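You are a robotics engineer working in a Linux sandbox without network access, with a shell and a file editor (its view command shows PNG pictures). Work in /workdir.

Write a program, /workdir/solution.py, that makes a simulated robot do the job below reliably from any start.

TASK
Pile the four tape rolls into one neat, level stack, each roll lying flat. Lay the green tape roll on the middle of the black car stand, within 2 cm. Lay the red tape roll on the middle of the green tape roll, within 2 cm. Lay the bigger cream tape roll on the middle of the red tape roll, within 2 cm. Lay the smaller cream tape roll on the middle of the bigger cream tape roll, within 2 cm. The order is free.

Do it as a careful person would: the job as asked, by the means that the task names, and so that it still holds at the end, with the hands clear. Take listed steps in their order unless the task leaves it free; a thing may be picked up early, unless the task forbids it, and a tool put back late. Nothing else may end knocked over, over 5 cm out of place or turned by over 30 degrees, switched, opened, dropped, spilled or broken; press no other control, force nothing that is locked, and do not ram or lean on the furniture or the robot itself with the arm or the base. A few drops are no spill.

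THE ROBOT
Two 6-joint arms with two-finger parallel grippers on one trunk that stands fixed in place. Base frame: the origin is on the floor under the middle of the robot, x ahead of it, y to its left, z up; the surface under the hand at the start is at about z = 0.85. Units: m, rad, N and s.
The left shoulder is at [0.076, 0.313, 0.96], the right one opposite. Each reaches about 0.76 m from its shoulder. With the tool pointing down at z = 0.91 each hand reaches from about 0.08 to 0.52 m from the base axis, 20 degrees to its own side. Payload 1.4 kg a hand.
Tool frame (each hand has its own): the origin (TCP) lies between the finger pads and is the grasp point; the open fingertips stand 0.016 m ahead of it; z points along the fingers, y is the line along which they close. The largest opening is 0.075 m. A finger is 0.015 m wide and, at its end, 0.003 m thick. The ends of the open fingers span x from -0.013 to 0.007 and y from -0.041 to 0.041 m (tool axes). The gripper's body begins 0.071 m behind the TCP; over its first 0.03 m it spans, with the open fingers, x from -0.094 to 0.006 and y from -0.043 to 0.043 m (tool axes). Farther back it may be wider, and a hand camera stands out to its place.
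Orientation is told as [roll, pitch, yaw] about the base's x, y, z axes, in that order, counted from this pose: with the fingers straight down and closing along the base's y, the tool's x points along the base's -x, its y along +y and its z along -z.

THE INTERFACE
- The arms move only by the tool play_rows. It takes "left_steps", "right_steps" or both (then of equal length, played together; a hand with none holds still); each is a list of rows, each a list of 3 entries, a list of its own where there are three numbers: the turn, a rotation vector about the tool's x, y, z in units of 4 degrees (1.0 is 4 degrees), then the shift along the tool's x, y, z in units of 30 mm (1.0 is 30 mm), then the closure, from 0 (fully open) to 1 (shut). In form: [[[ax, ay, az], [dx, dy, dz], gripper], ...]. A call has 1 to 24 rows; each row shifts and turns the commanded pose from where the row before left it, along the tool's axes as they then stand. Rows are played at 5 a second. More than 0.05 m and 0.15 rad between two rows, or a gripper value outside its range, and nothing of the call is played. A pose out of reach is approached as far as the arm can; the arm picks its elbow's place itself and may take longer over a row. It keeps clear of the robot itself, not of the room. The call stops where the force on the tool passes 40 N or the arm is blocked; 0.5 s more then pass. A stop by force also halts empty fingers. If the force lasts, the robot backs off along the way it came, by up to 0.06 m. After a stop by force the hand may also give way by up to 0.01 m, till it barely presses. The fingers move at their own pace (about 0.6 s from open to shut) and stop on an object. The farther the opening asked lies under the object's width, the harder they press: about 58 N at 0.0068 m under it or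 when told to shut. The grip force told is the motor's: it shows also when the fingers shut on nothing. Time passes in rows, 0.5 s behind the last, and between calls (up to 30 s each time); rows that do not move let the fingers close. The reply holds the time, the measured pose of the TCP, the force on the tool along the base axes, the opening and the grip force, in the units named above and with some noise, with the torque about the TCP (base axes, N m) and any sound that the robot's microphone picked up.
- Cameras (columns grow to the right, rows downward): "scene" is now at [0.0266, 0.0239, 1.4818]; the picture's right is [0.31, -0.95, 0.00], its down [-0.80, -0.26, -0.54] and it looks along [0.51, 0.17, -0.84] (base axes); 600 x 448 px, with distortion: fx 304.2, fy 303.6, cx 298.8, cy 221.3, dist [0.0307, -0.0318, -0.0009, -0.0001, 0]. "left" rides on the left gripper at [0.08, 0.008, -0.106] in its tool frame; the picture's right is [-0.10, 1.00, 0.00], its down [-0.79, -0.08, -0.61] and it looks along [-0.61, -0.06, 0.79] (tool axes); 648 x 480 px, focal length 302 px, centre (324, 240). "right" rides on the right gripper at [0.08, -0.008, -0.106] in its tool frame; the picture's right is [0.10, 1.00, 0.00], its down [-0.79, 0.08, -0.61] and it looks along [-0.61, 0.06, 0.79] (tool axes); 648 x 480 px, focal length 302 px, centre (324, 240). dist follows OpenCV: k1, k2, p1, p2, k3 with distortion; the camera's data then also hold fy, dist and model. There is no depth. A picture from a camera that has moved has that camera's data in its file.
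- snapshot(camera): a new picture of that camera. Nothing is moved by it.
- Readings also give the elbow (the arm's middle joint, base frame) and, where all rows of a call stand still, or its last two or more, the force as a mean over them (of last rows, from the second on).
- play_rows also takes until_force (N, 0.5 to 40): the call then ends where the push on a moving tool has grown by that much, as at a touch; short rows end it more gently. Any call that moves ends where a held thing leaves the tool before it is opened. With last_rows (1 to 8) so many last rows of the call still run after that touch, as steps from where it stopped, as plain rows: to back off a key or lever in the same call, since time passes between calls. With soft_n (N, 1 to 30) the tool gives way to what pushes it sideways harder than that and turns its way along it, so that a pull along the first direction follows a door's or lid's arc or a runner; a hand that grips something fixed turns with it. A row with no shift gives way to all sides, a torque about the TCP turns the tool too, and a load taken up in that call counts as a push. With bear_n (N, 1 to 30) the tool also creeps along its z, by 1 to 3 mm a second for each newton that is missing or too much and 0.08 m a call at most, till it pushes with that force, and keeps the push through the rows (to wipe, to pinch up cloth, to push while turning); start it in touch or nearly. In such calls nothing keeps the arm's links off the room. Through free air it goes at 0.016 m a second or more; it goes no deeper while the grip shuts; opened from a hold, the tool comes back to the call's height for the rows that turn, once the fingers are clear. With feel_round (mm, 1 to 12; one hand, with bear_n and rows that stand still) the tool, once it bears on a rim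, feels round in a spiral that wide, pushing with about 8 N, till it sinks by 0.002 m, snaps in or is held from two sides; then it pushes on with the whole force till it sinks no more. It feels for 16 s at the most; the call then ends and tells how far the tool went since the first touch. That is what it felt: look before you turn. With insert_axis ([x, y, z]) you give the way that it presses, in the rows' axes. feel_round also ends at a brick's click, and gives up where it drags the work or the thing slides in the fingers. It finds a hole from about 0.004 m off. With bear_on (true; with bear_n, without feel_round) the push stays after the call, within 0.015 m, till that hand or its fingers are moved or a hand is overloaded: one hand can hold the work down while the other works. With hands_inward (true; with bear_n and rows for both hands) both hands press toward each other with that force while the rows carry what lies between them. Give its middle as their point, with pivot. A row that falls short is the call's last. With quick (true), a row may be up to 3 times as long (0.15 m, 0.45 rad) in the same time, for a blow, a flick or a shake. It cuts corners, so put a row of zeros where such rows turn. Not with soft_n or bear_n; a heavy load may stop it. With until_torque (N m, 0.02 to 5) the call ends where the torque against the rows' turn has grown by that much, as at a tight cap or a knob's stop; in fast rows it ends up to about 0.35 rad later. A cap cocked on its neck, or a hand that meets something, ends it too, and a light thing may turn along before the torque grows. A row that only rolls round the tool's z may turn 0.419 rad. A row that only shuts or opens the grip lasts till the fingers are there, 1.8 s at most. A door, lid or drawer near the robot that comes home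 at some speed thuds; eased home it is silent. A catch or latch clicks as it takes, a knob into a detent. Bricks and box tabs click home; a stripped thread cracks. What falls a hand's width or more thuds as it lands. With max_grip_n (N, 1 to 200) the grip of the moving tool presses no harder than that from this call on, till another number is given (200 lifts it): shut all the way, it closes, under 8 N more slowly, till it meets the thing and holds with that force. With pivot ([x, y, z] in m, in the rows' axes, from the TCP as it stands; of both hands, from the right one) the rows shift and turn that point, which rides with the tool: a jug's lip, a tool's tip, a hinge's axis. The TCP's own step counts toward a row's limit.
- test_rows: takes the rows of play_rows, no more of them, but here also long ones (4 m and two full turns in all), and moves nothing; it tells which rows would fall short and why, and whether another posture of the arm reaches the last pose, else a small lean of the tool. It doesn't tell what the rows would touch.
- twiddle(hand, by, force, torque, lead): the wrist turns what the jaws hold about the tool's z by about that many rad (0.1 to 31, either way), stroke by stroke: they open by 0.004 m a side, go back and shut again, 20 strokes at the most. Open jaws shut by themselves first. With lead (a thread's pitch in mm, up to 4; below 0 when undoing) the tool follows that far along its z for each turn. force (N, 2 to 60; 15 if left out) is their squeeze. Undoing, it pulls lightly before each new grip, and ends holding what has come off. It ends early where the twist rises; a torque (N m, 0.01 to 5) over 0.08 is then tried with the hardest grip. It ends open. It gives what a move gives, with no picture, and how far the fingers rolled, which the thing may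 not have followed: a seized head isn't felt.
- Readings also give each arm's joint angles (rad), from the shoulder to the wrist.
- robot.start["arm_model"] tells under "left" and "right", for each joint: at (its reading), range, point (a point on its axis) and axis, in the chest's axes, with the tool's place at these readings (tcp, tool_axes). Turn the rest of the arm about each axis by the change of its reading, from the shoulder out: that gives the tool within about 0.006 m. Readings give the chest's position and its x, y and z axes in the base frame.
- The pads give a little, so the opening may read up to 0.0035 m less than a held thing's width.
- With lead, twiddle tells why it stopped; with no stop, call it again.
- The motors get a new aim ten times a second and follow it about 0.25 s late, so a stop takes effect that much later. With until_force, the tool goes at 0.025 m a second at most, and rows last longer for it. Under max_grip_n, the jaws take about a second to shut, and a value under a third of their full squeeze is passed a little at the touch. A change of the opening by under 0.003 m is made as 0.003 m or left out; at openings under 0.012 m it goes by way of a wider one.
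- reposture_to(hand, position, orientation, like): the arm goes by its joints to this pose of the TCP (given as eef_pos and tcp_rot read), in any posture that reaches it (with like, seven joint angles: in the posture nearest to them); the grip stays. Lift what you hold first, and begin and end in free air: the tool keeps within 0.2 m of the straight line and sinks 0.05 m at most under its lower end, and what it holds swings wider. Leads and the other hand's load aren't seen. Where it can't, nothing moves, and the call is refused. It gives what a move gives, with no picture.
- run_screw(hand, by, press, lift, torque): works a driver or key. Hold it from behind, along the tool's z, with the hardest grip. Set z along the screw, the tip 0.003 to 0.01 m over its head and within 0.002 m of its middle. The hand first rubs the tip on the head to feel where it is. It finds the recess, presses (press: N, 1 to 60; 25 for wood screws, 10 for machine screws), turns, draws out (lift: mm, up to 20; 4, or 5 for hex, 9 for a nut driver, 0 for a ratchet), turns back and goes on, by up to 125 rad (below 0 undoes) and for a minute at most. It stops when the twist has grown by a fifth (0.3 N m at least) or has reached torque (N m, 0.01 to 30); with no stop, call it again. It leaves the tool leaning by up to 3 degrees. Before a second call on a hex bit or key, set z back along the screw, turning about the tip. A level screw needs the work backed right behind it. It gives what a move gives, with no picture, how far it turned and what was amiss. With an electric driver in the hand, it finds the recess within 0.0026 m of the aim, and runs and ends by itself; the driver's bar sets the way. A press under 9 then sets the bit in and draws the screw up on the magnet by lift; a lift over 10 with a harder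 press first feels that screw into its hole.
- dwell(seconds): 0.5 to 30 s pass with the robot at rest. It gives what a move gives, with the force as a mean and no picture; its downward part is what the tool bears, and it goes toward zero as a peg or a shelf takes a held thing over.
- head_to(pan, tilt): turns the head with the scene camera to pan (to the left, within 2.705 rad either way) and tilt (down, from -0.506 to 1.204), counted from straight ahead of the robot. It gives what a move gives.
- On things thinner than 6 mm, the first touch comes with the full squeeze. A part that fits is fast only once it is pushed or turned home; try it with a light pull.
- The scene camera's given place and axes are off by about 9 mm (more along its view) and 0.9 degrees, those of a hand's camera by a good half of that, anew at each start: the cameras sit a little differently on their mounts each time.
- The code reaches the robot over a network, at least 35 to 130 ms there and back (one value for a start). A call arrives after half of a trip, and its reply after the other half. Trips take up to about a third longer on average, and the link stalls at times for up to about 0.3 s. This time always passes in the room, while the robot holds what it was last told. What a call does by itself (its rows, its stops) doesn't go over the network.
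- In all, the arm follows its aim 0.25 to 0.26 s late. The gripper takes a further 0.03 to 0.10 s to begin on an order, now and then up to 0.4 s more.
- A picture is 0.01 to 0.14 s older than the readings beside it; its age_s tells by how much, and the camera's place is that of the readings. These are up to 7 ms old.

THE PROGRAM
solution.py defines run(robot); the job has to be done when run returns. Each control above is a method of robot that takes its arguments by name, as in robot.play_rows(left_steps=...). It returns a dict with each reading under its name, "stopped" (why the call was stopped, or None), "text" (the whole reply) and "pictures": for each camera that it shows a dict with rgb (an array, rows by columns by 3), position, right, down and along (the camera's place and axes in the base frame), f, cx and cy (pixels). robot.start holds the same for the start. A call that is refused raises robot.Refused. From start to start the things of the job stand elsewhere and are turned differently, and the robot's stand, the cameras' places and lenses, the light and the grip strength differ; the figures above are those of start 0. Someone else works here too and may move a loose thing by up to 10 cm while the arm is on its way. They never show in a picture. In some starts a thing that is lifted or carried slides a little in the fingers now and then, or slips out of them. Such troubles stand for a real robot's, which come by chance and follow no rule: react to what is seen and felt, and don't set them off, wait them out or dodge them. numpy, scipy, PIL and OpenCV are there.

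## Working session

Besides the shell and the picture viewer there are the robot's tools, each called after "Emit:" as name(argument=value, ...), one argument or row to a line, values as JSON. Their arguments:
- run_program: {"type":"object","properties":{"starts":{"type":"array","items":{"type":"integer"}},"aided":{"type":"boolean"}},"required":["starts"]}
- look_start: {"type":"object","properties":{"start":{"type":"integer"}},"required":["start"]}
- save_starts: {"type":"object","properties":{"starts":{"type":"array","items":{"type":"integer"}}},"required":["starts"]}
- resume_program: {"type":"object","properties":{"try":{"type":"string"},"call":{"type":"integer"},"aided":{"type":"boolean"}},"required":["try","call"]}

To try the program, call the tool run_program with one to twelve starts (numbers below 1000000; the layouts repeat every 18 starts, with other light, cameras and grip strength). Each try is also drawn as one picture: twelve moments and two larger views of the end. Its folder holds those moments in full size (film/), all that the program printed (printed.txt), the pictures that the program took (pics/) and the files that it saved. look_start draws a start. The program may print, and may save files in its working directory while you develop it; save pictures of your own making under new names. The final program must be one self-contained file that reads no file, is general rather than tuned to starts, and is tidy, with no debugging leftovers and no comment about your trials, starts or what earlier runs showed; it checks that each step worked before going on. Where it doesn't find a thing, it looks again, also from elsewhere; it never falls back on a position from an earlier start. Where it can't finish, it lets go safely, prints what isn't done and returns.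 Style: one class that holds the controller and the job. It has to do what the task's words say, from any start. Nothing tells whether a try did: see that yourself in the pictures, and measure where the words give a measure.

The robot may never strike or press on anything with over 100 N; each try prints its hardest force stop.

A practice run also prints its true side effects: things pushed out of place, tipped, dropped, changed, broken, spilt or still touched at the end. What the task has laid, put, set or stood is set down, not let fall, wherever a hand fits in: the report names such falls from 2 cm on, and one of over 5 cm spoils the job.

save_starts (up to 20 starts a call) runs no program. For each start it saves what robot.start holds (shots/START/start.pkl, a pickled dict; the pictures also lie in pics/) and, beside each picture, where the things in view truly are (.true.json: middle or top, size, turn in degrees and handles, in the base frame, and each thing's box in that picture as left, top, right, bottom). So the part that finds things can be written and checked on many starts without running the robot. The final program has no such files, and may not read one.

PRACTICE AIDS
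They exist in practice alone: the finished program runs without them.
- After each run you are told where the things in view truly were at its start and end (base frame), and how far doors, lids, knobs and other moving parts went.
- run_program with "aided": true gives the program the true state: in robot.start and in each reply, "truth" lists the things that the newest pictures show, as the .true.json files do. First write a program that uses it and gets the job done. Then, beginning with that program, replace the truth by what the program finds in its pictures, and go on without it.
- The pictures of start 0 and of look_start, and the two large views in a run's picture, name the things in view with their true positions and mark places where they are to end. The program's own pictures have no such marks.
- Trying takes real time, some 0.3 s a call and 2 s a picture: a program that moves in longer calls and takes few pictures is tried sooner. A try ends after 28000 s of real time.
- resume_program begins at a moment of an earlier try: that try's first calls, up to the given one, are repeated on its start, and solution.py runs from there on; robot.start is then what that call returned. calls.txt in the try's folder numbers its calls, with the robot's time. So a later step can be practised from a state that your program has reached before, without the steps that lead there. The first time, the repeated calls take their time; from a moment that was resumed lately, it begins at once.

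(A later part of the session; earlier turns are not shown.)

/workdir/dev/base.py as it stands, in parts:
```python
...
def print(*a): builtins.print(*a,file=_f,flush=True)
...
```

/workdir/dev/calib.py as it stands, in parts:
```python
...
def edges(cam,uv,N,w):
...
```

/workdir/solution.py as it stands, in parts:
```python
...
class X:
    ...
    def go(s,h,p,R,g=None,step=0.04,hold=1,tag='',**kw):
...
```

View /tmp/h.png

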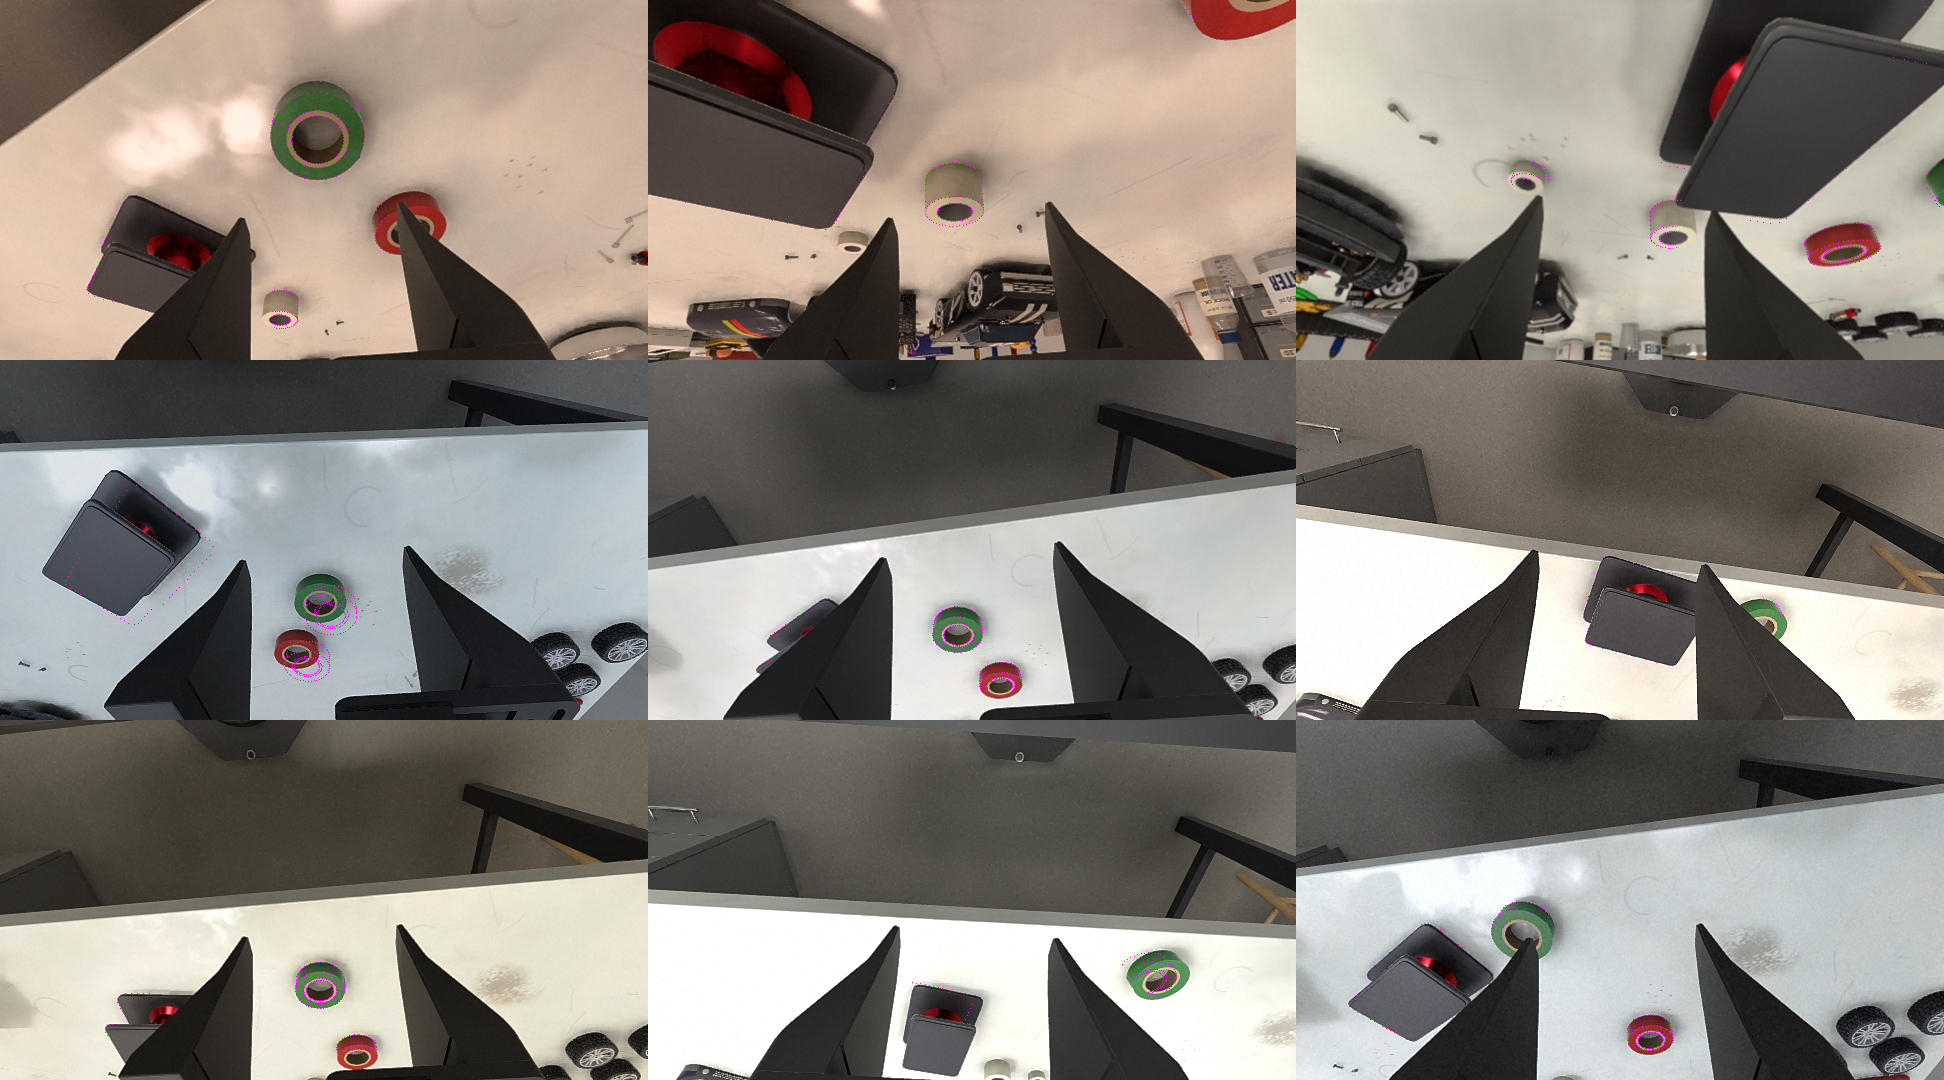

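```bash
mkdir -p /workdir/src; cd /workdir; cat > src/a_head.py <<'E'
"""Stack four tape rolls on the car stand: green, red, big cream, small cream.

The scene camera finds the things roughly. Every grasp and every setting down is then
steered with the hand's own camera, by fitting the things' shapes to the picture's edges.
"""
import itertools

import cv2
import numpy as np
from scipy.spatial.transform import Rotation

# The things (m). A roll's core is the dark disc or the card tube seen on its face.
BENCH_Z = 0.85
STAND = "car stand"
STAND_HEIGHT = 0.052
# Plates of the stand: half length, half width, corner radius, lower and upper height.
STAND_PLATES = ((0.054, 0.038, 0.008, 0.045, 0.052), (0.0615, 0.0475, 0.010, 0.0, 0.006))
ROLLS = {
    "green roll": dict(radius=0.031, height=0.019, core=0.0205, hole=0.017, tint="green"),
    "red roll": dict(radius=0.031, height=0.019, core=0.0205, hole=0.017, tint="red"),
    "big cream roll": dict(radius=0.021, height=0.028, core=0.0127, hole=None, tint="cream"),
    "small cream roll": dict(radius=0.014, height=0.013, core=0.0078, hole=None, tint="cream"),
}
ORDER = list(ROLLS)
WORK_AREA = ((0.24, 0.82), (-0.50, 0.50))

# The hand (tool frame, m).
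SIDES = {"left": 1.0, "right": -1.0}
TOOL_DOWN = np.diag([-1.0, 1.0, -1.0])
MAX_GAP = 0.075
FINGER_TIP = np.array([0.006, 0.0015, 0.016])
PAD_POINT = np.array([0.0, 0.0, 0.008])
# Corners of one finger, with y counted outward from its pad.
FINGER_HULL = np.array([[0.006, 0.0, 0.016], [0.006, 0.003, 0.016], [-0.006, 0.0, 0.016],
                        [0.006, 0.019, -0.040], [0.006, 0.025, -0.058], [0.006, 0.0, -0.058],
                        [-0.080, 0.0, -0.060]])
RAIL_EDGE = np.array([[0.006, -0.065, -0.056], [0.006, 0.065, -0.056]])

UP = np.array([0.0, 0.0, 1.0])


def turn(vector):
    return Rotation.from_rotvec(vector).as_matrix()


def turn_vector(matrix):
    return Rotation.from_matrix(matrix).as_rotvec()


def turn_between(a, b):
    """The shortest turn that takes the unit vector a to b."""
    axis = np.cross(a, b)
    size = np.linalg.norm(axis)
    return turn(axis / max(size, 1e-9) * np.arctan2(size, a @ b))


def unit(vector):
    return vector / np.maximum(np.linalg.norm(vector, axis=-1, keepdims=True), 1e-9)


def ramp(value, low, high):
    return np.clip((value - low) / (high - low), 0.0, 1.0)


def grid(*axes):
    return np.stack(np.meshgrid(*axes, indexing="ij"), -1).reshape(-1, len(axes))


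def around(reach, step):
    """Offsets from -reach to reach, with zero among them."""
    count = int(round(reach / step))
    return np.arange(-count, count + 1) * step


def apart(a, b):
    """Level distance between two points."""
    return float(np.linalg.norm((a - b)[:2]))


E
cat > src/c_vision.py <<'E'
    # ------------------------------------------------------------------ pictures

    def make_view(self, picture, side=None):
        """A picture with its camera and the colour maps that the searches use."""
        image = cv2.GaussianBlur(picture["rgb"].astype(np.float32), (0, 0), 0.7)
        pixels = image[::4, ::4].reshape(-1, 3)
        ranked = pixels[np.argsort(pixels.sum(1))]
        white = ranked[int(0.7 * len(ranked)):int(0.9 * len(ranked))].mean(0)
        image = image / np.maximum(white, 1.0)
        red, green, blue = np.moveaxis(image + 0.03, -1, 0)
        view = dict(
            side=side, image=image, light=image.mean(-1),
            green=ramp(1 - np.maximum(red, blue) / green, 0.08, 0.25),
            red=ramp(1 - np.maximum(green, blue) / red, 0.35, 0.55),
            cream=1 - 2 * blue / (red + green),
            position=np.array(picture["position"], float),
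            axes=np.array([picture["right"], picture["down"], picture["along"]], float).T,
            focal=np.array([picture["f"], picture.get("fy", picture["f"])]),
            centre=np.array([picture["cx"], picture["cy"]]), dist=picture.get("dist"),
            covered=np.zeros(image.shape[:2], np.float32))
        if side:
            hand = self.hands[side]
            view["read_tool"] = view["axes"] @ hand["camera_axes"].T
            view["tcp"] = view["position"] - view["read_tool"] @ hand["camera_place"]
            view["gap"] = self.gap(side)
            self.seat_camera(view)
            self.measure_mount(view)
            self.mask_gripper(view)
        return view

    def seat_camera(self, view):
        """Place a hand's camera by what is known of its mount and of the wrist's error."""
        hand = self.hands[view["side"]]
        shift = np.median(hand["mount_shifts"], axis=0) if hand["mount_shifts"] else 0.0
        view["tool"] = view["read_tool"] @ hand["lean"]
        view["position"] = view["tcp"] + view["tool"] @ (hand["camera_place"] + shift)
        view["axes"] = view["tool"] @ hand["camera_axes"]

    @staticmethod
    def project(view, points):
        local = (points - view["position"]) @ view["axes"]
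        xy = local[..., :2] / np.maximum(local[..., 2:], 1e-3)
        if view["dist"] is not None:
            k1, k2, p1, p2, k3 = view["dist"]
            x, y = xy[..., 0], xy[..., 1]
            r2 = np.minimum(x * x + y * y, 2.0)
            radial = 1 + r2 * (k1 + r2 * (k2 + r2 * k3))
            xy = np.stack([x * radial + 2 * p1 * x * y + p2 * (r2 + 2 * x * x),
                           y * radial + 2 * p2 * x * y + p1 * (r2 + 2 * y * y)], -1)
        return xy * view["focal"] + view["centre"]

    @staticmethod
    def sample(image, pixels, outside=None):
        """Values of an image at pixels given in an array of shape (rows, columns, 2)."""
        border = cv2.BORDER_REPLICATE if outside is None else cv2.BORDER_CONSTANT
        pixels = np.clip(pixels, -1e4, 1e4).astype(np.float32)
        return cv2.remap(image, pixels, None, cv2.INTER_LINEAR, borderMode=border,
                         borderValue=outside or 0.0)

    def on_hand(self, view, points):
        return self.project(view, view["tcp"] + points @ view["tool"].T)

    def measure_mount(self, view):
        """Find from the fingertips in the picture how the camera sits on its mount."""
        if view["gap"] < 0.04 or self.held:
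            return
        hand = self.hands[view["side"]]
        tips = (FINGER_TIP + [0, view["gap"] / 2, 0]) * [[1, -1, 1], [1, 1, 1]]
        seen = [self.find_fingertip(view, pixel) for pixel in self.on_hand(view, tips)]
        if any(pixel is None for pixel in seen):
            return
        rays = unit(np.c_[(np.array(seen) - view["centre"]) / view["focal"], [1, 1]]
                    @ hand["camera_axes"].T)
        across = np.vstack([np.eye(3) - np.outer(ray, ray) for ray in rays])
        wanted = np.r_[across[:3] @ tips[0], across[3:] @ tips[1]]
        place = np.linalg.lstsq(across, wanted, rcond=None)[0]
        shift = place - hand["camera_place"]
        if np.linalg.norm(across @ place - wanted) < 0.0015 and np.linalg.norm(shift) < 0.02:
            hand["mount_shifts"].append(shift)
            self.seat_camera(view)

    @staticmethod
    def find_fingertip(view, pixel):
        """The top of the dark wedge near a pixel, or None where its background is dark."""
        zoom, half = 4, 40
        left, top = np.round(pixel).astype(int) - half
        patch = view["light"][max(top, 0):top + 2 * half, max(left, 0):left + 2 * half]
        if patch.shape != (2 * half, 2 * half):
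            return None
        patch = cv2.resize(patch, None, fx=zoom, fy=zoom, interpolation=cv2.INTER_LINEAR)
        dark, bright = np.percentile(patch[-40:], 10), np.median(patch[:40])
        if dark > 0.6 * bright:
            return None
        labels = cv2.connectedComponents((patch < (dark + bright) / 2).astype(np.uint8))[1]
        lowest = labels[-1][labels[-1] > 0]
        if not len(lowest):
            return None
        wedge = labels == np.bincount(lowest).argmax()
        widths = wedge.sum(1) / zoom
        row = int(np.argmax(widths >= 2))
        if not 2 * zoom < row < len(wedge) - 14 * zoom:
            return None
        if widths[row + 3 * zoom] > 11 or not 7 < widths[row + 12 * zoom] < 21:
            return None
        column = np.nonzero(wedge[row + zoom])[0].mean()
        return np.array([left + (column + 0.5) / zoom - 0.5, top + row / zoom - 0.5])

    def mask_gripper(self, view):
        view["fingers"] = np.zeros_like(view["covered"])
        for sign in (-1, 1):
            hull = (FINGER_HULL + [0, view["gap"] / 2, 0]) * [1, sign, 1]
            self.paint(view["fingers"], self.on_hand(view, hull), 4)
        rail = self.on_hand(view, RAIL_EDGE)
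        self.paint(view["covered"], np.vstack([rail, rail + [0, 300]]), 4)

    @staticmethod
    def paint(mask, pixels, margin):
        hull = cv2.convexHull(np.round(np.clip(pixels, -1e4, 1e4)).astype(np.int32))
        cv2.fillConvexPoly(mask, hull, 1.0)
        cv2.polylines(mask, [hull], True, 1.0, 2 * margin)

    def behind(self, view, things):
        """The same view with everything masked that these rolls cover."""
        view = dict(view, covered=view["covered"].copy())
        for thing in things:
            self.paint(view["covered"], self.project(view, self.outline(view, thing)[0]),
                       3 if view["side"] else 1)
        return view

    def visible(self, view, points, pixels):
        hidden = self.sample(view["covered"], pixels, 1.0) > 0.5
        if view["side"]:
            beside = np.abs((points - view["tcp"]) @ view["tool"][:, 1]) > view["gap"] / 2 + 0.003
            hidden |= beside & (self.sample(view["fingers"], pixels) > 0.5)
        return ~hidden

    # ------------------------------------------------------------------ coarse search

    def probe(self, view, key, points):
        """Map values at points of shape (guesses, samples, 3); NaN where they are hidden."""
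        pixels = self.project(view, points)
        return np.where(self.visible(view, points, pixels), self.sample(view[key], pixels), np.nan)

    @staticmethod
    def average(values, otherwise):
        """Mean of each row's visible values; rows with few of them lean toward a default."""
        count = np.isfinite(values).sum(1)
        missing = np.maximum(0.35 * values.shape[1] - count, 0.0)
        return (np.nansum(values, 1) + missing * otherwise) / (count + missing)

    def roll_scores(self, view, name, middles):
        """How well a roll lying flat at each of these middles explains the picture (0 to 1)."""
        roll = ROLLS[name]
        radius, core, top = roll["radius"], roll["core"], roll["height"] / 2
        toward = unit((view["position"] - middles) * [1, 1, 0])[:, None]
        across = np.cross(UP, toward)

        def ring(size, height, angles):
            return middles[:, None] + height * UP + size * (
                toward * np.cos(angles)[:, None] + across * np.sin(angles)[:, None])

        full, near = np.linspace(0, 2 * np.pi, 12, endpoint=False), np.linspace(-1.2, 1.2, 7)
        face = ring((radius + core) / 2, top, full)
        wall = np.hstack([ring(radius, 0.5 * top, near), ring(radius, -0.5 * top, near)])
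        outside = np.hstack([ring(radius + 0.006, -top, near), ring(radius + 0.006, top, near + np.pi),
                             ring(radius + 0.006, 0.0, np.array([-1.5, 1.5]))])
        if roll["tint"] != "cream":
            tint = roll["tint"]
            taped = self.average(self.probe(view, tint, np.hstack([face, wall])), 0.0)
            bare = np.hstack([ring(0.7 * core, top, full), outside])
            return taped - self.average(self.probe(view, tint, bare), 0.3)
        disc = np.hstack([ring(0.65 * core, top, full), ring(0.0, top, full[:3])])
        face_light, disc_light = self.probe(view, "light", face), self.probe(view, "light", disc)
        bright, dark = self.average(face_light, 0.0), self.average(disc_light, 1.0)
        uneven = (self.average(np.abs(face_light - bright[:, None]), 0.2)
                  + self.average(np.abs(disc_light - dark[:, None]), 0.2))
        contrast = (bright - dark - uneven) / np.maximum(bright, 0.6)
        yellow = self.average(ramp(self.probe(view, "cream", wall), 0.0, 0.07), 0.5)
        lit = ramp(self.average(self.probe(view, "light", wall), 0.6), 0.25, 0.45)
        return contrast / 0.6 * lit * (0.6 + 0.4 * yellow)

    def stand_scores(self, view, middles, yaw):
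        """How well the stand, with its top's middle at each of these places, fits (0 to 1)."""
        pose = turn(UP * yaw)
        inside, outside = [], []
        for plate, facing in zip(STAND_PLATES, (-1, 1)):
            rim, normals = self.plate_rim(plate, 4)
            normals = normals @ pose.T
            rim = middles[:, None] + rim @ pose.T + UP * (plate[4] - STAND_HEIGHT)
            free = facing * ((view["position"] - rim) * normals).sum(-1) > 0
            inside.append(self.probe(view, "light", rim - 0.006 * normals))
            outside.append(np.where(free, self.probe(view, "light", rim + 0.009 * normals), np.nan))
        return (self.average(ramp(np.hstack(outside), 0.45, 0.65), 0.3)
                - self.average(ramp(np.hstack(inside), 0.45, 0.65), 1.0))

    def search(self, view, name, places):
        """The best of these places for a thing, as a dict with name, at, pose and score."""
        yaws = np.arange(12) * np.pi / 12 if name == STAND else [0.0]
        best = dict(name=name, at=places[0], pose=np.eye(3), score=-1.0)
        for part, yaw in itertools.product(np.array_split(places, len(places) // 8000 + 1), yaws):
            scores = (self.stand_scores(view, part, yaw) if name == STAND
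                      else self.roll_scores(view, name, part))
            index = int(np.argmax(scores))
            if scores[index] > best["score"]:
                best.update(at=part[index], pose=turn(UP * yaw), score=float(scores[index]))
        return best

    # ------------------------------------------------------------------ edge fit

    @staticmethod
    def plate_rim(plate, count):
        """Points along a rounded plate's rim and their outward normals, in its own axes."""
        length, width, corner = plate[:3]
        points, normals = [], []
        for quarter in range(4):
            out, along = turn(UP * quarter * np.pi / 2).T[:2]
            depth, half = (length, width) if quarter % 2 == 0 else (width, length)
            points += [out * depth + along * (half - corner) * t for t in np.linspace(-1, 1, count)]
            normals += [out] * count + [unit(out + along)]
            points.append(out * (depth - corner) + along * (half - corner) + normals[-1] * corner)
        return np.array(points), np.array(normals)

    def outline(self, view, thing):
        """A thing's edges as this camera sees them.

        Gives points, the edge's direction at each, a direction out of the shape, and a sign:
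        1 where the picture must get brighter outward, -1 darker, 0 where it may do either.
        """
        eye = (view["position"] - thing["at"]) @ thing["pose"]
        parts = self.stand_edges(eye) if thing["name"] == STAND else self.roll_edges(thing["name"], eye)
        points, outward = (np.vstack([part[i] for part in parts]) for i in (0, 1))
        along = np.vstack([np.broadcast_to(part[2], part[0].shape) for part in parts])
        signs = np.concatenate([np.full(len(part[0]), part[3]) for part in parts])
        pose = thing["pose"].T
        return thing["at"] + points @ pose, along @ pose, outward @ pose, signs

    @staticmethod
    def roll_edges(name, eye):
        roll = ROLLS[name]
        radius, top = roll["radius"], UP * roll["height"] / 2 * (1 if eye[2] >= 0 else -1)
        bearing = np.arctan2(eye[1], eye[0])
        grazing = np.arccos(min(1.0, radius / max(np.hypot(eye[0], eye[1]), 1e-6)))
        angles = (np.arange(48) - 23.5) * np.pi / 24
        out = np.c_[np.cos(bearing + angles), np.sin(bearing + angles), 0 * angles]
        along, near = np.cross(UP, out), np.abs(angles) < grazing
        face_seen = abs(eye[2]) - abs(top[2]) > 0.05 * np.linalg.norm(eye)
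        rim = near | face_seen
        parts = [(out[rim] * radius + top, out[rim], along[rim], 0),
                 (out[near] * radius - top, out[near], along[near], 0)]
        for angle in (bearing - grazing, bearing + grazing) if grazing > 0.3 else ():
            flank = np.tile([np.cos(angle), np.sin(angle), 0.0], (7, 1))
            parts.append((flank * radius + np.linspace(-0.7, 0.7, 7)[:, None] * top, flank, UP, 0))
        if face_seen and roll["hole"]:
            parts += [(out * roll["core"] + top, out, along, -1), (out * roll["hole"] + top, out, along, 1)]
        elif face_seen:
            parts.append((out * roll["core"] + top, out, along, 1))
        return parts

    def stand_edges(self, eye):
        parts = []
        for plate, other in zip(STAND_PLATES, STAND_PLATES[::-1]):
            rim, normals = self.plate_rim(plate, 14)
            facing = ((eye - rim) * normals).sum(1) > 0
            rim = rim + UP * (np.where(facing, plate[3], plate[4])[:, None] - STAND_HEIGHT)
            # An edge that is seen against the other plate, or hidden by it, doesn't show.
            shows = np.ones(len(rim), bool)
            for level in other[3:]:
                share = (level - STAND_HEIGHT - eye[2]) / (rim[:, 2:] - eye[2])
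                shows &= (np.abs(eye + share * (rim - eye))[:, :2] > np.add(other[:2], 0.003)).any(1)
            parts.append((rim[shows], normals[shows], np.cross(UP, normals[shows]), 1))
        return parts

    def find_edges(self, view, pixels, normals, signs, reach):
        """Offset (px) and strength of the likeliest edge along each normal."""
        steps = np.arange(-reach - 1.0, reach + 1.01, 0.5)
        colours = self.sample(view["image"], pixels[:, None] + steps[:, None] * normals[:, None])
        change = colours[:, 2:] - colours[:, :-2]
        brighter = change.mean(-1)
        strength = np.sqrt(brighter ** 2 + 3 * ((change - brighter[..., None]) ** 2).mean(-1))
        strength *= brighter * signs[:, None] >= 0
        before, here, after = strength[:, :-2], strength[:, 1:-1], strength[:, 2:]
        steps = steps[2:-2]
        peaks = np.where((here >= before) & (here > after), here, 0.0)
        chosen = np.arange(len(pixels)), np.argmax(np.sqrt(peaks) * np.exp(-(steps / reach) ** 2), 1)
        bend = np.minimum(before - 2 * here + after, -1e-9)[chosen]
        return steps[chosen[1]] + np.clip(0.25 * (before - after)[chosen] / bend, -0.5, 0.5), peaks[chosen]

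    def fit(self, view, start, spread, tilt_spread, reaches=(6, 5, 4, 3, 2.5, 2, 2, 2)):
        """Fit a thing's pose to the picture's edges, held near its start by the two spreads.

        The result's support is the share of its visible edges that the picture confirms.
        """
        thing = dict(start, support=0.0, shown=0.0)
        yaw_spread = 0.3 if thing["name"] == STAND else 1e-3
        stiffness = 1 / np.r_[np.broadcast_to(spread, 3), tilt_spread, tilt_spread, yaw_spread] ** 2
        for reach in reaches:
            points, along, outward, signs = self.outline(view, thing)
            if not len(points):
                break
            pixels = self.project(view, points)
            normals = unit(self.project(view, points + 1e-4 * along) - pixels)[:, ::-1] * [1, -1]

            def motion(direction):
                return ((self.project(view, points + 1e-4 * direction) - pixels) * normals).sum(1) / 1e-4

            normals *= np.where(motion(outward) < 0, -1, 1)[:, None]
            shown = self.visible(view, points[None], pixels[None])[0]
            tube = signs < 0
            offsets, strengths = self.find_edges(view, pixels, normals, np.maximum(signs, 0), reach)
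            if tube.any():
                inner = self.find_edges(self.tinted(view, thing), pixels[tube], normals[tube],
                                        -signs[tube], reach)
                offsets[tube], strengths[tube] = inner
            weights = shown * ramp(strengths, 0.008, 0.05) / (1 + (offsets / (0.25 * reach)) ** 2)
            slopes = np.array([motion(axis) for axis in np.eye(3)]
                              + [motion(np.cross(axis, points - thing["at"])) for axis in np.eye(3)]).T
            strayed = np.r_[thing["at"] - start["at"], turn_vector(thing["pose"] @ start["pose"].T)]
            step = np.linalg.solve(slopes.T @ (slopes * weights[:, None]) + np.diag(stiffness),
                                   slopes.T @ (weights * offsets) - stiffness * strayed)
            confirmed = shown & (np.abs(offsets) < 1.0) & (strengths > 0.015)
            thing.update(at=thing["at"] + step[:3], pose=turn(step[3:]) @ thing["pose"],
                         support=confirmed.sum() / max(shown.sum(), 20), shown=shown.mean())
        return thing

    @staticmethod
    def tinted(view, thing):
        """The view with the roll's tint in place of its colours."""
        return dict(image=cv2.merge([0.3 * view[ROLLS[thing["name"]]["tint"]]] * 3))

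E
cat > dev/t1.py <<'E'
import sys,pickle,json,time
src=open('src/a_head.py').read()+'class T:\n'+open('src/c_vision.py').read()
exec(src)
np.set_printoptions(precision=4,suppress=True,linewidth=160)
def truth(s):
    T={}
    for c in['scene','left','right']:
        for t in json.load(open(f'shots/{s}/pics/000_{c}.true.json'))['things']:
            if 'tape' in t['name'] or 'stand' in t['name']: T[tuple(t['centre'])]=t
    o={};ins=sorted([t for t in T.values() if t['name'].startswith('ins')],key=lambda t:t['centre'][0])
    o['green roll'],o['red roll']=[np.array(t['centre']) for t in ins]
    for t in T.values():
        if t['name'][0]=='m':o['big cream roll']=np.array(t['centre'])
        if t['name'][0]=='l':o['small cream roll']=np.array(t['centre'])
        if t['name'][0]=='c':o[STAND]=np.array(t['centre'])+[0,0,.026]
    return o
def mkT(d):
    t=T();t.held=None;t.hands={};t.gap=lambda s:d[s+'_finger_gap']
    for h in SIDES:
        R=Rotation.from_euler('xyz',d[h+'_tcp_rot']).as_matrix()@TOOL_DOWN;p=d['pictures'][h]
        t.hands[h]=dict(camera_axes=R.T@np.array([p['right'],p['down'],p['along']]).T,camera_place=R.T@(p['position']-np.array(d[h+'_eef_pos'])),lean=np.eye(3),mount_shifts=[])
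    return t
if __name__=='__main__':
  SH={'left':[],'right':[]}
  for s in range(18):
    d=pickle.load(open(f'shots/{s}/start.pkl','rb'));t=mkT(d);tr=truth(s)
    v=t.make_view(d['pictures']['scene']);line=f'{s:2d} ';t0=time.time()
    for n in [STAND]+ORDER:
        st=0.012 if n==STAND else 0.003
        z=BENCH_Z+(STAND_HEIGHT if n==STAND else ROLLS[n]['height']/2)
        G=grid(np.arange(*WORK_AREA[0],st),np.arange(*WORK_AREA[1],st),[z])
        b=t.search(v,n,G); b2=t.search(v,n,G[np.linalg.norm(G-tr[n],axis=1)>0.06])
        f=t.fit(v,b,[.01,.01,1e-4],1e-3,(3,2.5,2,2))
        line+=f"| {b['score']:.2f}/{b2['score']:.2f} s{f['support']:.2f} {apart(f['at'],tr[n])*1e3:3.0f}"
    print(line,'%.1fs'%(time.time()-t0))
    for h in SIDES:
        t.make_view(d['pictures'][h],h); SH[h]+=t.hands[h]['mount_shifts']
  for h in SH: print(h,len(SH[h]),np.mean(SH[h],0),np.std(SH[h],0),t.hands[h]['camera_place'])
E
python3 dev/t1.py
```

```text
 0 | 0.89/0.55 s0.99  21| 0.85/0.16 s0.98  18| 0.72/0.16 s0.97  19| 0.87/0.26 s0.96  23| 0.66/0.29 s0.90  26 4.9s
 1 | 0.66/0.59 s0.88  16| 0.84/0.18 s0.99  13| 0.71/0.26 s0.98  14| 0.89/0.26 s0.96  17| 0.77/0.26 s0.88  18 5.1s
 2 | 1.00/0.55 s1.00   8| 0.83/0.16 s0.98   7| 0.64/0.13 s0.98   7| 0.81/0.25 s0.97  10| 0.52/0.37 s0.88  10 5.3s
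 3 | 0.84/0.55 s0.71   9| 0.80/0.22 s0.97   7| 0.61/0.11 s0.97   6| 0.86/0.18 s0.98   8| 0.46/0.46 s0.66  62 4.9s
 4 | 1.00/0.49 s0.99   8| 0.88/0.16 s0.98   7| 0.43/0.25 s0.69   9| 0.79/0.21 s0.85  13| 0.62/0.30 s0.79  14 4.3s
 5 | 0.68/0.54 s0.84   6| 0.89/0.18 s0.98   7| 0.73/0.26 s0.98  11| 0.84/0.30 s0.91  10| 0.25/0.25 s0.62 517 4.7s
 6 | 0.50/0.50 s0.25 643| 0.85/0.19 s0.98  21| 0.71/0.15 s0.98  22| 0.91/0.32 s0.98  22| 0.40/0.40 s0.54 204 4.5s
 7 | 0.97/0.53 s1.00  14| 0.89/0.18 s0.94  12| 0.45/0.45 s0.18 279| 1.01/0.26 s0.90  13| 0.68/0.37 s0.82  15 4.4s
 8 | 0.56/0.56 s0.31 344| 0.77/0.12 s0.97  11| 0.51/0.07 s0.97  11| 0.70/0.23 s0.81   9| 0.40/0.40 s0.65 119 4.3s
 9 | 0.80/0.52 s1.00   6| 0.83/0.20 s0.97   2| 0.71/0.18 s0.96   3| 0.81/0.19 s0.99   7| 0.51/0.26 s0.88   5 4.7s
10 | 0.55/0.55 s0.32 673| 0.77/0.15 s0.98  12| 0.56/0.30 s0.97  12| 0.86/0.30 s0.85  12| 0.46/0.41 s0.75  12 4.5s
11 | 0.50/0.50 s0.31 135| 0.86/0.11 s0.98   8| 0.70/0.11 s0.98   7| 0.97/0.34 s0.98  13| 0.59/0.44 s0.81  12 4.3s
12 | 0.99/0.49 s0.95  20| 0.88/0.18 s0.98  16| 0.82/0.19 s0.98  18| 1.04/0.32 s0.99  18| 0.63/0.41 s0.90  19 4.3s
13 | 0.70/0.54 s0.73   8| 0.72/0.23 s0.98  14| 0.58/0.15 s0.99  19| 0.69/0.25 s0.80  25| 0.47/0.32 s0.78  13 4.2s
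14 | 0.98/0.53 s0.74   7| 0.94/0.14 s0.97   7| 0.43/0.43 s0.18 280| 0.75/0.21 s0.80  12| 0.44/0.38 s0.81  12 4.3s
15 | 0.91/0.60 s0.99   0| 0.82/0.19 s0.97   2| 0.12/0.12 s0.10 287| 0.69/0.25 s0.85   2| 0.39/0.37 s0.99   1 4.6s
16 | 0.75/0.50 s0.74   4| 0.77/0.07 s0.98   3| 0.64/0.10 s0.98   5| 0.88/0.29 s0.96   6| 0.36/0.36 s0.67 561 4.2s
17 | 0.76/0.55 s1.00   9| 0.89/0.17 s0.97  11| 0.62/0.10 s0.96  13| 0.65/0.27 s0.91  14| 0.50/0.50 s0.73 203 4.1s
left 17 [-0.0026  0.0004  0.0033] [0.0047 0.0026 0.0048] [ 0.0787  0.0075 -0.1067]
right 16 [-0.0013  0.0003  0.0009] [0.0046 0.0027 0.0041] [ 0.0789 -0.0081 -0.1073]
```

```bash
cd /workdir; cat > dev/t2.py <<'E'
exec(open('dev/t1.py').read().split("if __name__")[0])
d=pickle.load(open('shots/0/start.pkl','rb'))
for l in pickle.load(open('runs/003_start0/log.pkl','rb'))[:6]:
    t=mkT(d);t.gap=lambda s:l['state']['left_finger_gap']
    v=t.make_view(l['reply']['pictures']['left'],'left')
    tips = (FINGER_TIP + [0, v["gap"] / 2, 0]) * [[1, -1, 1], [1, 1, 1]]
    s=[t.find_fingertip(v,p) for p in t.on_hand(v,tips)]
    print(v['gap'],s,t.hands['left']['mount_shifts'],None if s[0] is None or s[1] is None else np.linalg.norm(s[0]-s[1]))
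E
python3 dev/t2.py
```

```text
0.075 [array([241.125, 217.   ]), array([400.875, 201.5  ])] [array([ 0.0034,  0.0032, -0.0024])] 160.50019470393175
0.056 [None, array([380.875, 203.5  ])] [] None
0.038 [array([277.75, 214.  ]), array([362.  , 205.25])] [] 84.70315814655319
0.019 [array([297.  , 211.75]), array([342.375, 207.25 ])] [] 45.59759450892119
0.0 [array([319.625, 209.5  ]), array([319.625, 209.5  ])] [] 0.0
0.0748 [array([241.5, 217. ]), array([400.375, 201.75 ])] [array([ 0.0036,  0.0032, -0.0026])] 159.60522586995702
```

```bash
cd /workdir; python3 - <<'E'
s=open('src/a_head.py').read()
s=s.replace("FINGER_TIP = np.array([0.006, 0.0015, 0.016])","FINGER_TIP = np.array([0.0065, 0.0016, 0.0155])")
s=s.replace('''
UP = np.array''','''# Balls (x, y, z, radius) that cover the hand behind its fingers: camera, stalk, rails, motor.
HAND_BALLS = np.array([[0.087, 0.0, -0.115, 0.019], [0.055, 0.0, -0.128, 0.012],
                       [0.020, 0.0, -0.133, 0.012], [-0.008, 0.0, -0.078, 0.020],
                       [-0.008, 0.048, -0.068, 0.020], [-0.008, -0.048, -0.068, 0.020],
                       [-0.065, 0.040, -0.078, 0.028], [-0.065, -0.040, -0.078, 0.028],
                       [-0.044, 0.0, -0.110, 0.040], [-0.044, 0.0, -0.166, 0.045]])
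ROW_TURN, ROW_SHIFT, MAX_ROWS = np.radians(4.0), 0.03, 24

# The arm (m): its upright axis, its links, and the wrist's place in the tool frame.
ARM_AXIS = np.array([0.06, 0.30, 0.96])
SHOULDER_OUT, UPPER_ARM, FOREARM, FOREARM_BEND, WRIST_LINK = 0.02, 0.264, 0.2522, 0.2402, 0.074
WRIST_POINT = np.array([-0.044, 0.0, -0.1663])
WRIST_PITCH_LIMIT, WRIST_ROLL_LIMIT, ELBOW_LIMIT = 1.536, 2.059, 3.054

# Choices.
TILTS = np.radians([12, 18, 24, 29, 33, 37, 40, 43, 46, 48, 50])
SWINGS = np.radians([0, -12, 12, -25, 25, -40, 40, -55, 55])
PARK = np.array([0.27, 0.42, 1.02])
HEAD_VIEWS = ((0.0, 0.92), (0.3, 0.8), (-0.3, 1.0))
HOVER = 0.075
MAX_ROUNDS = 22

UP = np.array''')
s=s.replace('''def apart(a, b):''','''def tool_axes(heading, tilt):
    """The tool leaning outward by tilt toward a heading, its fingers closing level."""
    heading, tilt = np.broadcast_arrays(heading, tilt)
    angles = np.c_[-tilt.ravel(), heading.ravel()]
    return Rotation.from_euler("yz", angles).as_matrix().reshape(heading.shape + (3, 3)) @ TOOL_DOWN


def apart(a, b):''')
open('src/a_head.py','w').write(s)
E
cat > src/b_motion.py <<'E'
class TapeStacker:
    """Controller and job. A step that fails raises RuntimeError; the job then looks anew.

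    A thing is a dict: name, at (a roll's middle, the middle of the stand's top) and pose.
    """

    def __init__(self, robot):
        self.robot = robot
        self.state = robot.start
        self.hands = {side: self.new_hand(side) for side in SIDES}
        self.things = {}
        self.stacked = 0
        self.held = None
        self.scene_shifts = []
        self.tries = dict.fromkeys(ORDER, 0)

    def new_hand(self, side):
        position, axes = self.read_pose(side)
        picture = self.state["pictures"][side]
        camera = np.array([picture["right"], picture["down"], picture["along"]], float).T
        return dict(aim=(position, axes), closure=0.0, lean=np.eye(3), mount_shifts=[],
                    camera_axes=axes.T @ camera, camera_place=axes.T @ (picture["position"] - position))

    # ------------------------------------------------------------------ moving

    def read_pose(self, side):
        axes = Rotation.from_euler("xyz", self.state[side + "_tcp_rot"]).as_matrix() @ TOOL_DOWN
        return np.array(self.state[side + "_eef_pos"], float), axes

    def pose(self, side):
        """The tool's pose, with its axes corrected by what its camera has shown."""
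        position, axes = self.read_pose(side)
        return position, axes @ self.hands[side]["lean"]

    def gap(self, side):
        return self.state[side + "_finger_gap"]

    def play(self, side, aims):
        """Send the arm through a list of aims, one row each."""
        hand, rows = self.hands[side], []
        for (position, axes), (following, following_axes) in zip([hand["aim"]] + aims, aims):
            rows.append([(turn_vector(axes.T @ following_axes) / ROW_TURN).tolist(),
                         (axes.T @ (following - position) / ROW_SHIFT).tolist(), hand["closure"]])
        for first in range(0, len(rows), MAX_ROWS):
            part = slice(first, first + MAX_ROWS)
            self.state = self.robot.play_rows(**{side + "_steps": rows[part]})
            cut_short = self.state["stopped"] or "out of reach" in self.state["text"]
            hand["aim"] = self.read_pose(side) if cut_short else aims[part][-1]
            self.check_hold()
            if self.state["stopped"]:
                raise RuntimeError(f"the {side} arm stopped: {self.state['stopped']}")
            if cut_short:
                return

    def check_hold(self):
        if self.held and self.gap(self.held["side"]) < 0.4 * ROLLS[self.held["name"]]["height"]:
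            name, self.held = self.held["name"], None
            self.things.pop(name, None)
            raise RuntimeError(f"the {name} slipped out of the fingers")

    def move(self, side, *poses, step=0.04, offset=0.0):
        """Straight legs through true poses, each eased in and out. Offset is added to the aims."""
        hand, aims = self.hands[side], []
        position, axes = hand["aim"]
        for goal, goal_axes in poses:
            goal, goal_axes = self.within_reach(side, goal + offset, goal_axes @ hand["lean"].T, 0.001)
            twist = turn_vector(axes.T @ goal_axes)
            count = int(1.5 * max(np.linalg.norm(goal - position) / step, np.linalg.norm(twist) / 0.13)) + 1
            for t in np.arange(1, count + 1) / count:
                share = t * t * (3 - 2 * t)
                aims.append((position + share * (goal - position), axes @ turn(share * twist)))
            position, axes = goal, goal_axes
        self.play(side, aims + aims[-1:])

    def nudge(self, side, position, axes, tolerance=0.0012, rounds=3):
        """A short, exact move: the aim keeps the lead that the joints' friction needs."""
        for _ in range(rounds):
            lead = np.clip(self.hands[side]["aim"][0] - self.read_pose(side)[0], -0.012, 0.012)
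            self.move(side, (position, axes), step=0.012, offset=lead)
            if np.linalg.norm(self.read_pose(side)[0] - position) < tolerance:
                return

    def set_gap(self, side, gap):
        hand = self.hands[side]
        hand["closure"] = float(np.clip(1 - gap / MAX_GAP, 0.0, 1.0))
        self.play(side, [hand["aim"]] * 4)

    def travel(self, side, goal):
        """Go to a pose, by a raised way where the straight one passes too near to something."""
        start, ways = self.pose(side), []
        things = [thing for name, thing in self.things.items()
                  if not (self.held and name == self.held["name"])]
        for rise in (None, 0.0, 0.03, 0.06, 0.09, 0.12):
            way = [start, goal]
            if rise is not None:
                level = max(start[0][2], goal[0][2]) + rise
                way[1:1] = [self.within_reach(side, np.r_[p[:2], level], axes, 0.01) for p, axes in way]
            shares = np.linspace(0, 1, 20)[:, None]
            positions = np.vstack([a[0] + shares * (b[0] - a[0]) for a, b in zip(way, way[1:])])
            axes = np.vstack([a[1] @ turn(shares * turn_vector(a[1].T @ b[1])) for a, b in zip(way, way[1:])])
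            room = self.clearance(side, positions, axes, things, self.gap(side), self.held)
            ways.append((room.min(), way))
            if room.min() >= min(0.035, room[0] - 0.002, room[-1] - 0.002):
                ways = ways[-1:]
                break
        self.move(side, *max(ways, key=lambda entry: entry[0])[1][1:], step=0.03 if self.held else 0.045)

    def withdraw(self, side, height):
        """Up and clear of whatever is under the fingers."""
        position, axes = self.pose(side)
        self.move(side, self.hover(side, position, axes, min(height, 0.025)),
                  self.hover(side, position, axes, height), step=0.02)

    def park(self, side):
        """Take a hand out of the scene camera's way."""
        goal = PARK * [1, SIDES[side], 1]
        position = self.pose(side)[0]
        if np.linalg.norm(position - goal) < 0.03:
            return
        low = self.top_near(position) + 0.06 - position[2]
        if low > 0.005:
            self.withdraw(side, low)
        self.travel(side, (goal, tool_axes(self.bearing(side, goal), np.radians(15))))

    def top_near(self, position):
        """The height of what stands around a place."""
        return max([BENCH_Z + 0.02] + [self.top_of(thing) for name, thing in self.things.items()
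                                       if apart(thing["at"], position) < 0.1
                                       and not (self.held and name == self.held["name"])])

    @staticmethod
    def top_of(thing):
        return thing["at"][2] + (0.0 if thing["name"] == STAND else ROLLS[thing["name"]]["height"] / 2)

    # ------------------------------------------------------------------ reach and room

    @staticmethod
    def bearing(side, position):
        offset = position - ARM_AXIS * [1, SIDES[side], 1]
        return np.arctan2(offset[..., 1], offset[..., 0])

    def posture(self, side, position, axes):
        """Spare reach (m), spare joint travel (rad), and the shoulder, elbow and wrist."""
        base = ARM_AXIS * [1, SIDES[side], 1]
        centre = position + axes @ WRIST_POINT
        outward = unit((centre - base) * [1, 1, 0])
        normal, pointing = np.cross(UP, outward), axes[..., 2]
        link = unit(pointing - normal * (pointing * normal).sum(-1, keepdims=True))
        shoulder, wrist = base + SHOULDER_OUT * outward, centre - WRIST_LINK * link
        out, up = ((wrist - shoulder) * outward).sum(-1), (wrist - shoulder)[..., 2]
        span = np.hypot(out, up)
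        bend = np.arccos(np.clip((span ** 2 - UPPER_ARM ** 2 - FOREARM ** 2) / (2 * UPPER_ARM * FOREARM), -1, 1))
        lift = np.arctan2(out, up) - np.arctan2(FOREARM * np.sin(bend), UPPER_ARM + FOREARM * np.cos(bend))
        elbow = shoulder + UPPER_ARM * (outward * np.sin(lift)[..., None] + UP * np.cos(lift)[..., None])
        pitch = np.pi - np.arctan2((link * outward).sum(-1), -link[..., 2]) - lift - bend - FOREARM_BEND
        roll = np.arccos(np.clip((axes[..., 0] * np.cross(normal, link)).sum(-1), -1, 1))
        travel = np.min([WRIST_PITCH_LIMIT - np.abs(pitch), WRIST_ROLL_LIMIT - roll,
                         ELBOW_LIMIT - bend - FOREARM_BEND], axis=0)
        return UPPER_ARM + FOREARM - span, travel, (shoulder, elbow, wrist)

    def within_reach(self, side, position, axes, margin):
        """The pose, drawn toward the shoulder and leant outward as far as the arm needs it."""
        for _ in range(60):
            reach, travel, _ = self.posture(side, position, axes)
            bearing = self.bearing(side, position)
            if reach < margin:
                inward = -np.array([np.cos(bearing), np.sin(bearing), 0.0])
                position = position + inward * (margin - reach + 2e-4)
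            elif travel < 5 * margin:
                axes = turn(0.015 * np.array([np.sin(bearing), -np.cos(bearing), 0.0])) @ axes
            else:
                break
        return position, axes

    def hover(self, side, position, axes, height):
        return self.within_reach(side, position + height * UP, axes, min(0.003 + 0.1 * height, 0.01))

    def clearance(self, side, position, axes, things, gap=None, held=None):
        """Least distance of hand and arm from the things; with a gap, of the fingers too."""
        balls = [HAND_BALLS]
        if gap is not None:
            balls += [[[0.0, sign * (gap / 2 + 0.002), 0.009, 0.008],
                       [-0.008, sign * (gap / 2 + 0.006), -0.022, 0.015]] for sign in (-1, 1)]
        if held:
            roll, angles = ROLLS[held["name"]], np.arange(8) * np.pi / 4
            rim = np.c_[np.cos(angles), np.sin(angles), 0 * angles] @ held["pose"].T
            size = roll["height"] / 2
            balls.append(np.c_[held["at"] + rim * (roll["radius"] - 0.7 * size), np.full(8, size)])
        balls = np.vstack(balls)
        shoulder, elbow, wrist = self.posture(side, position, axes)[2]
        links = [a + t * (b - a) for a, b in ((shoulder, elbow), (elbow, wrist)) for t in (0.4, 0.6, 0.8, 1)]
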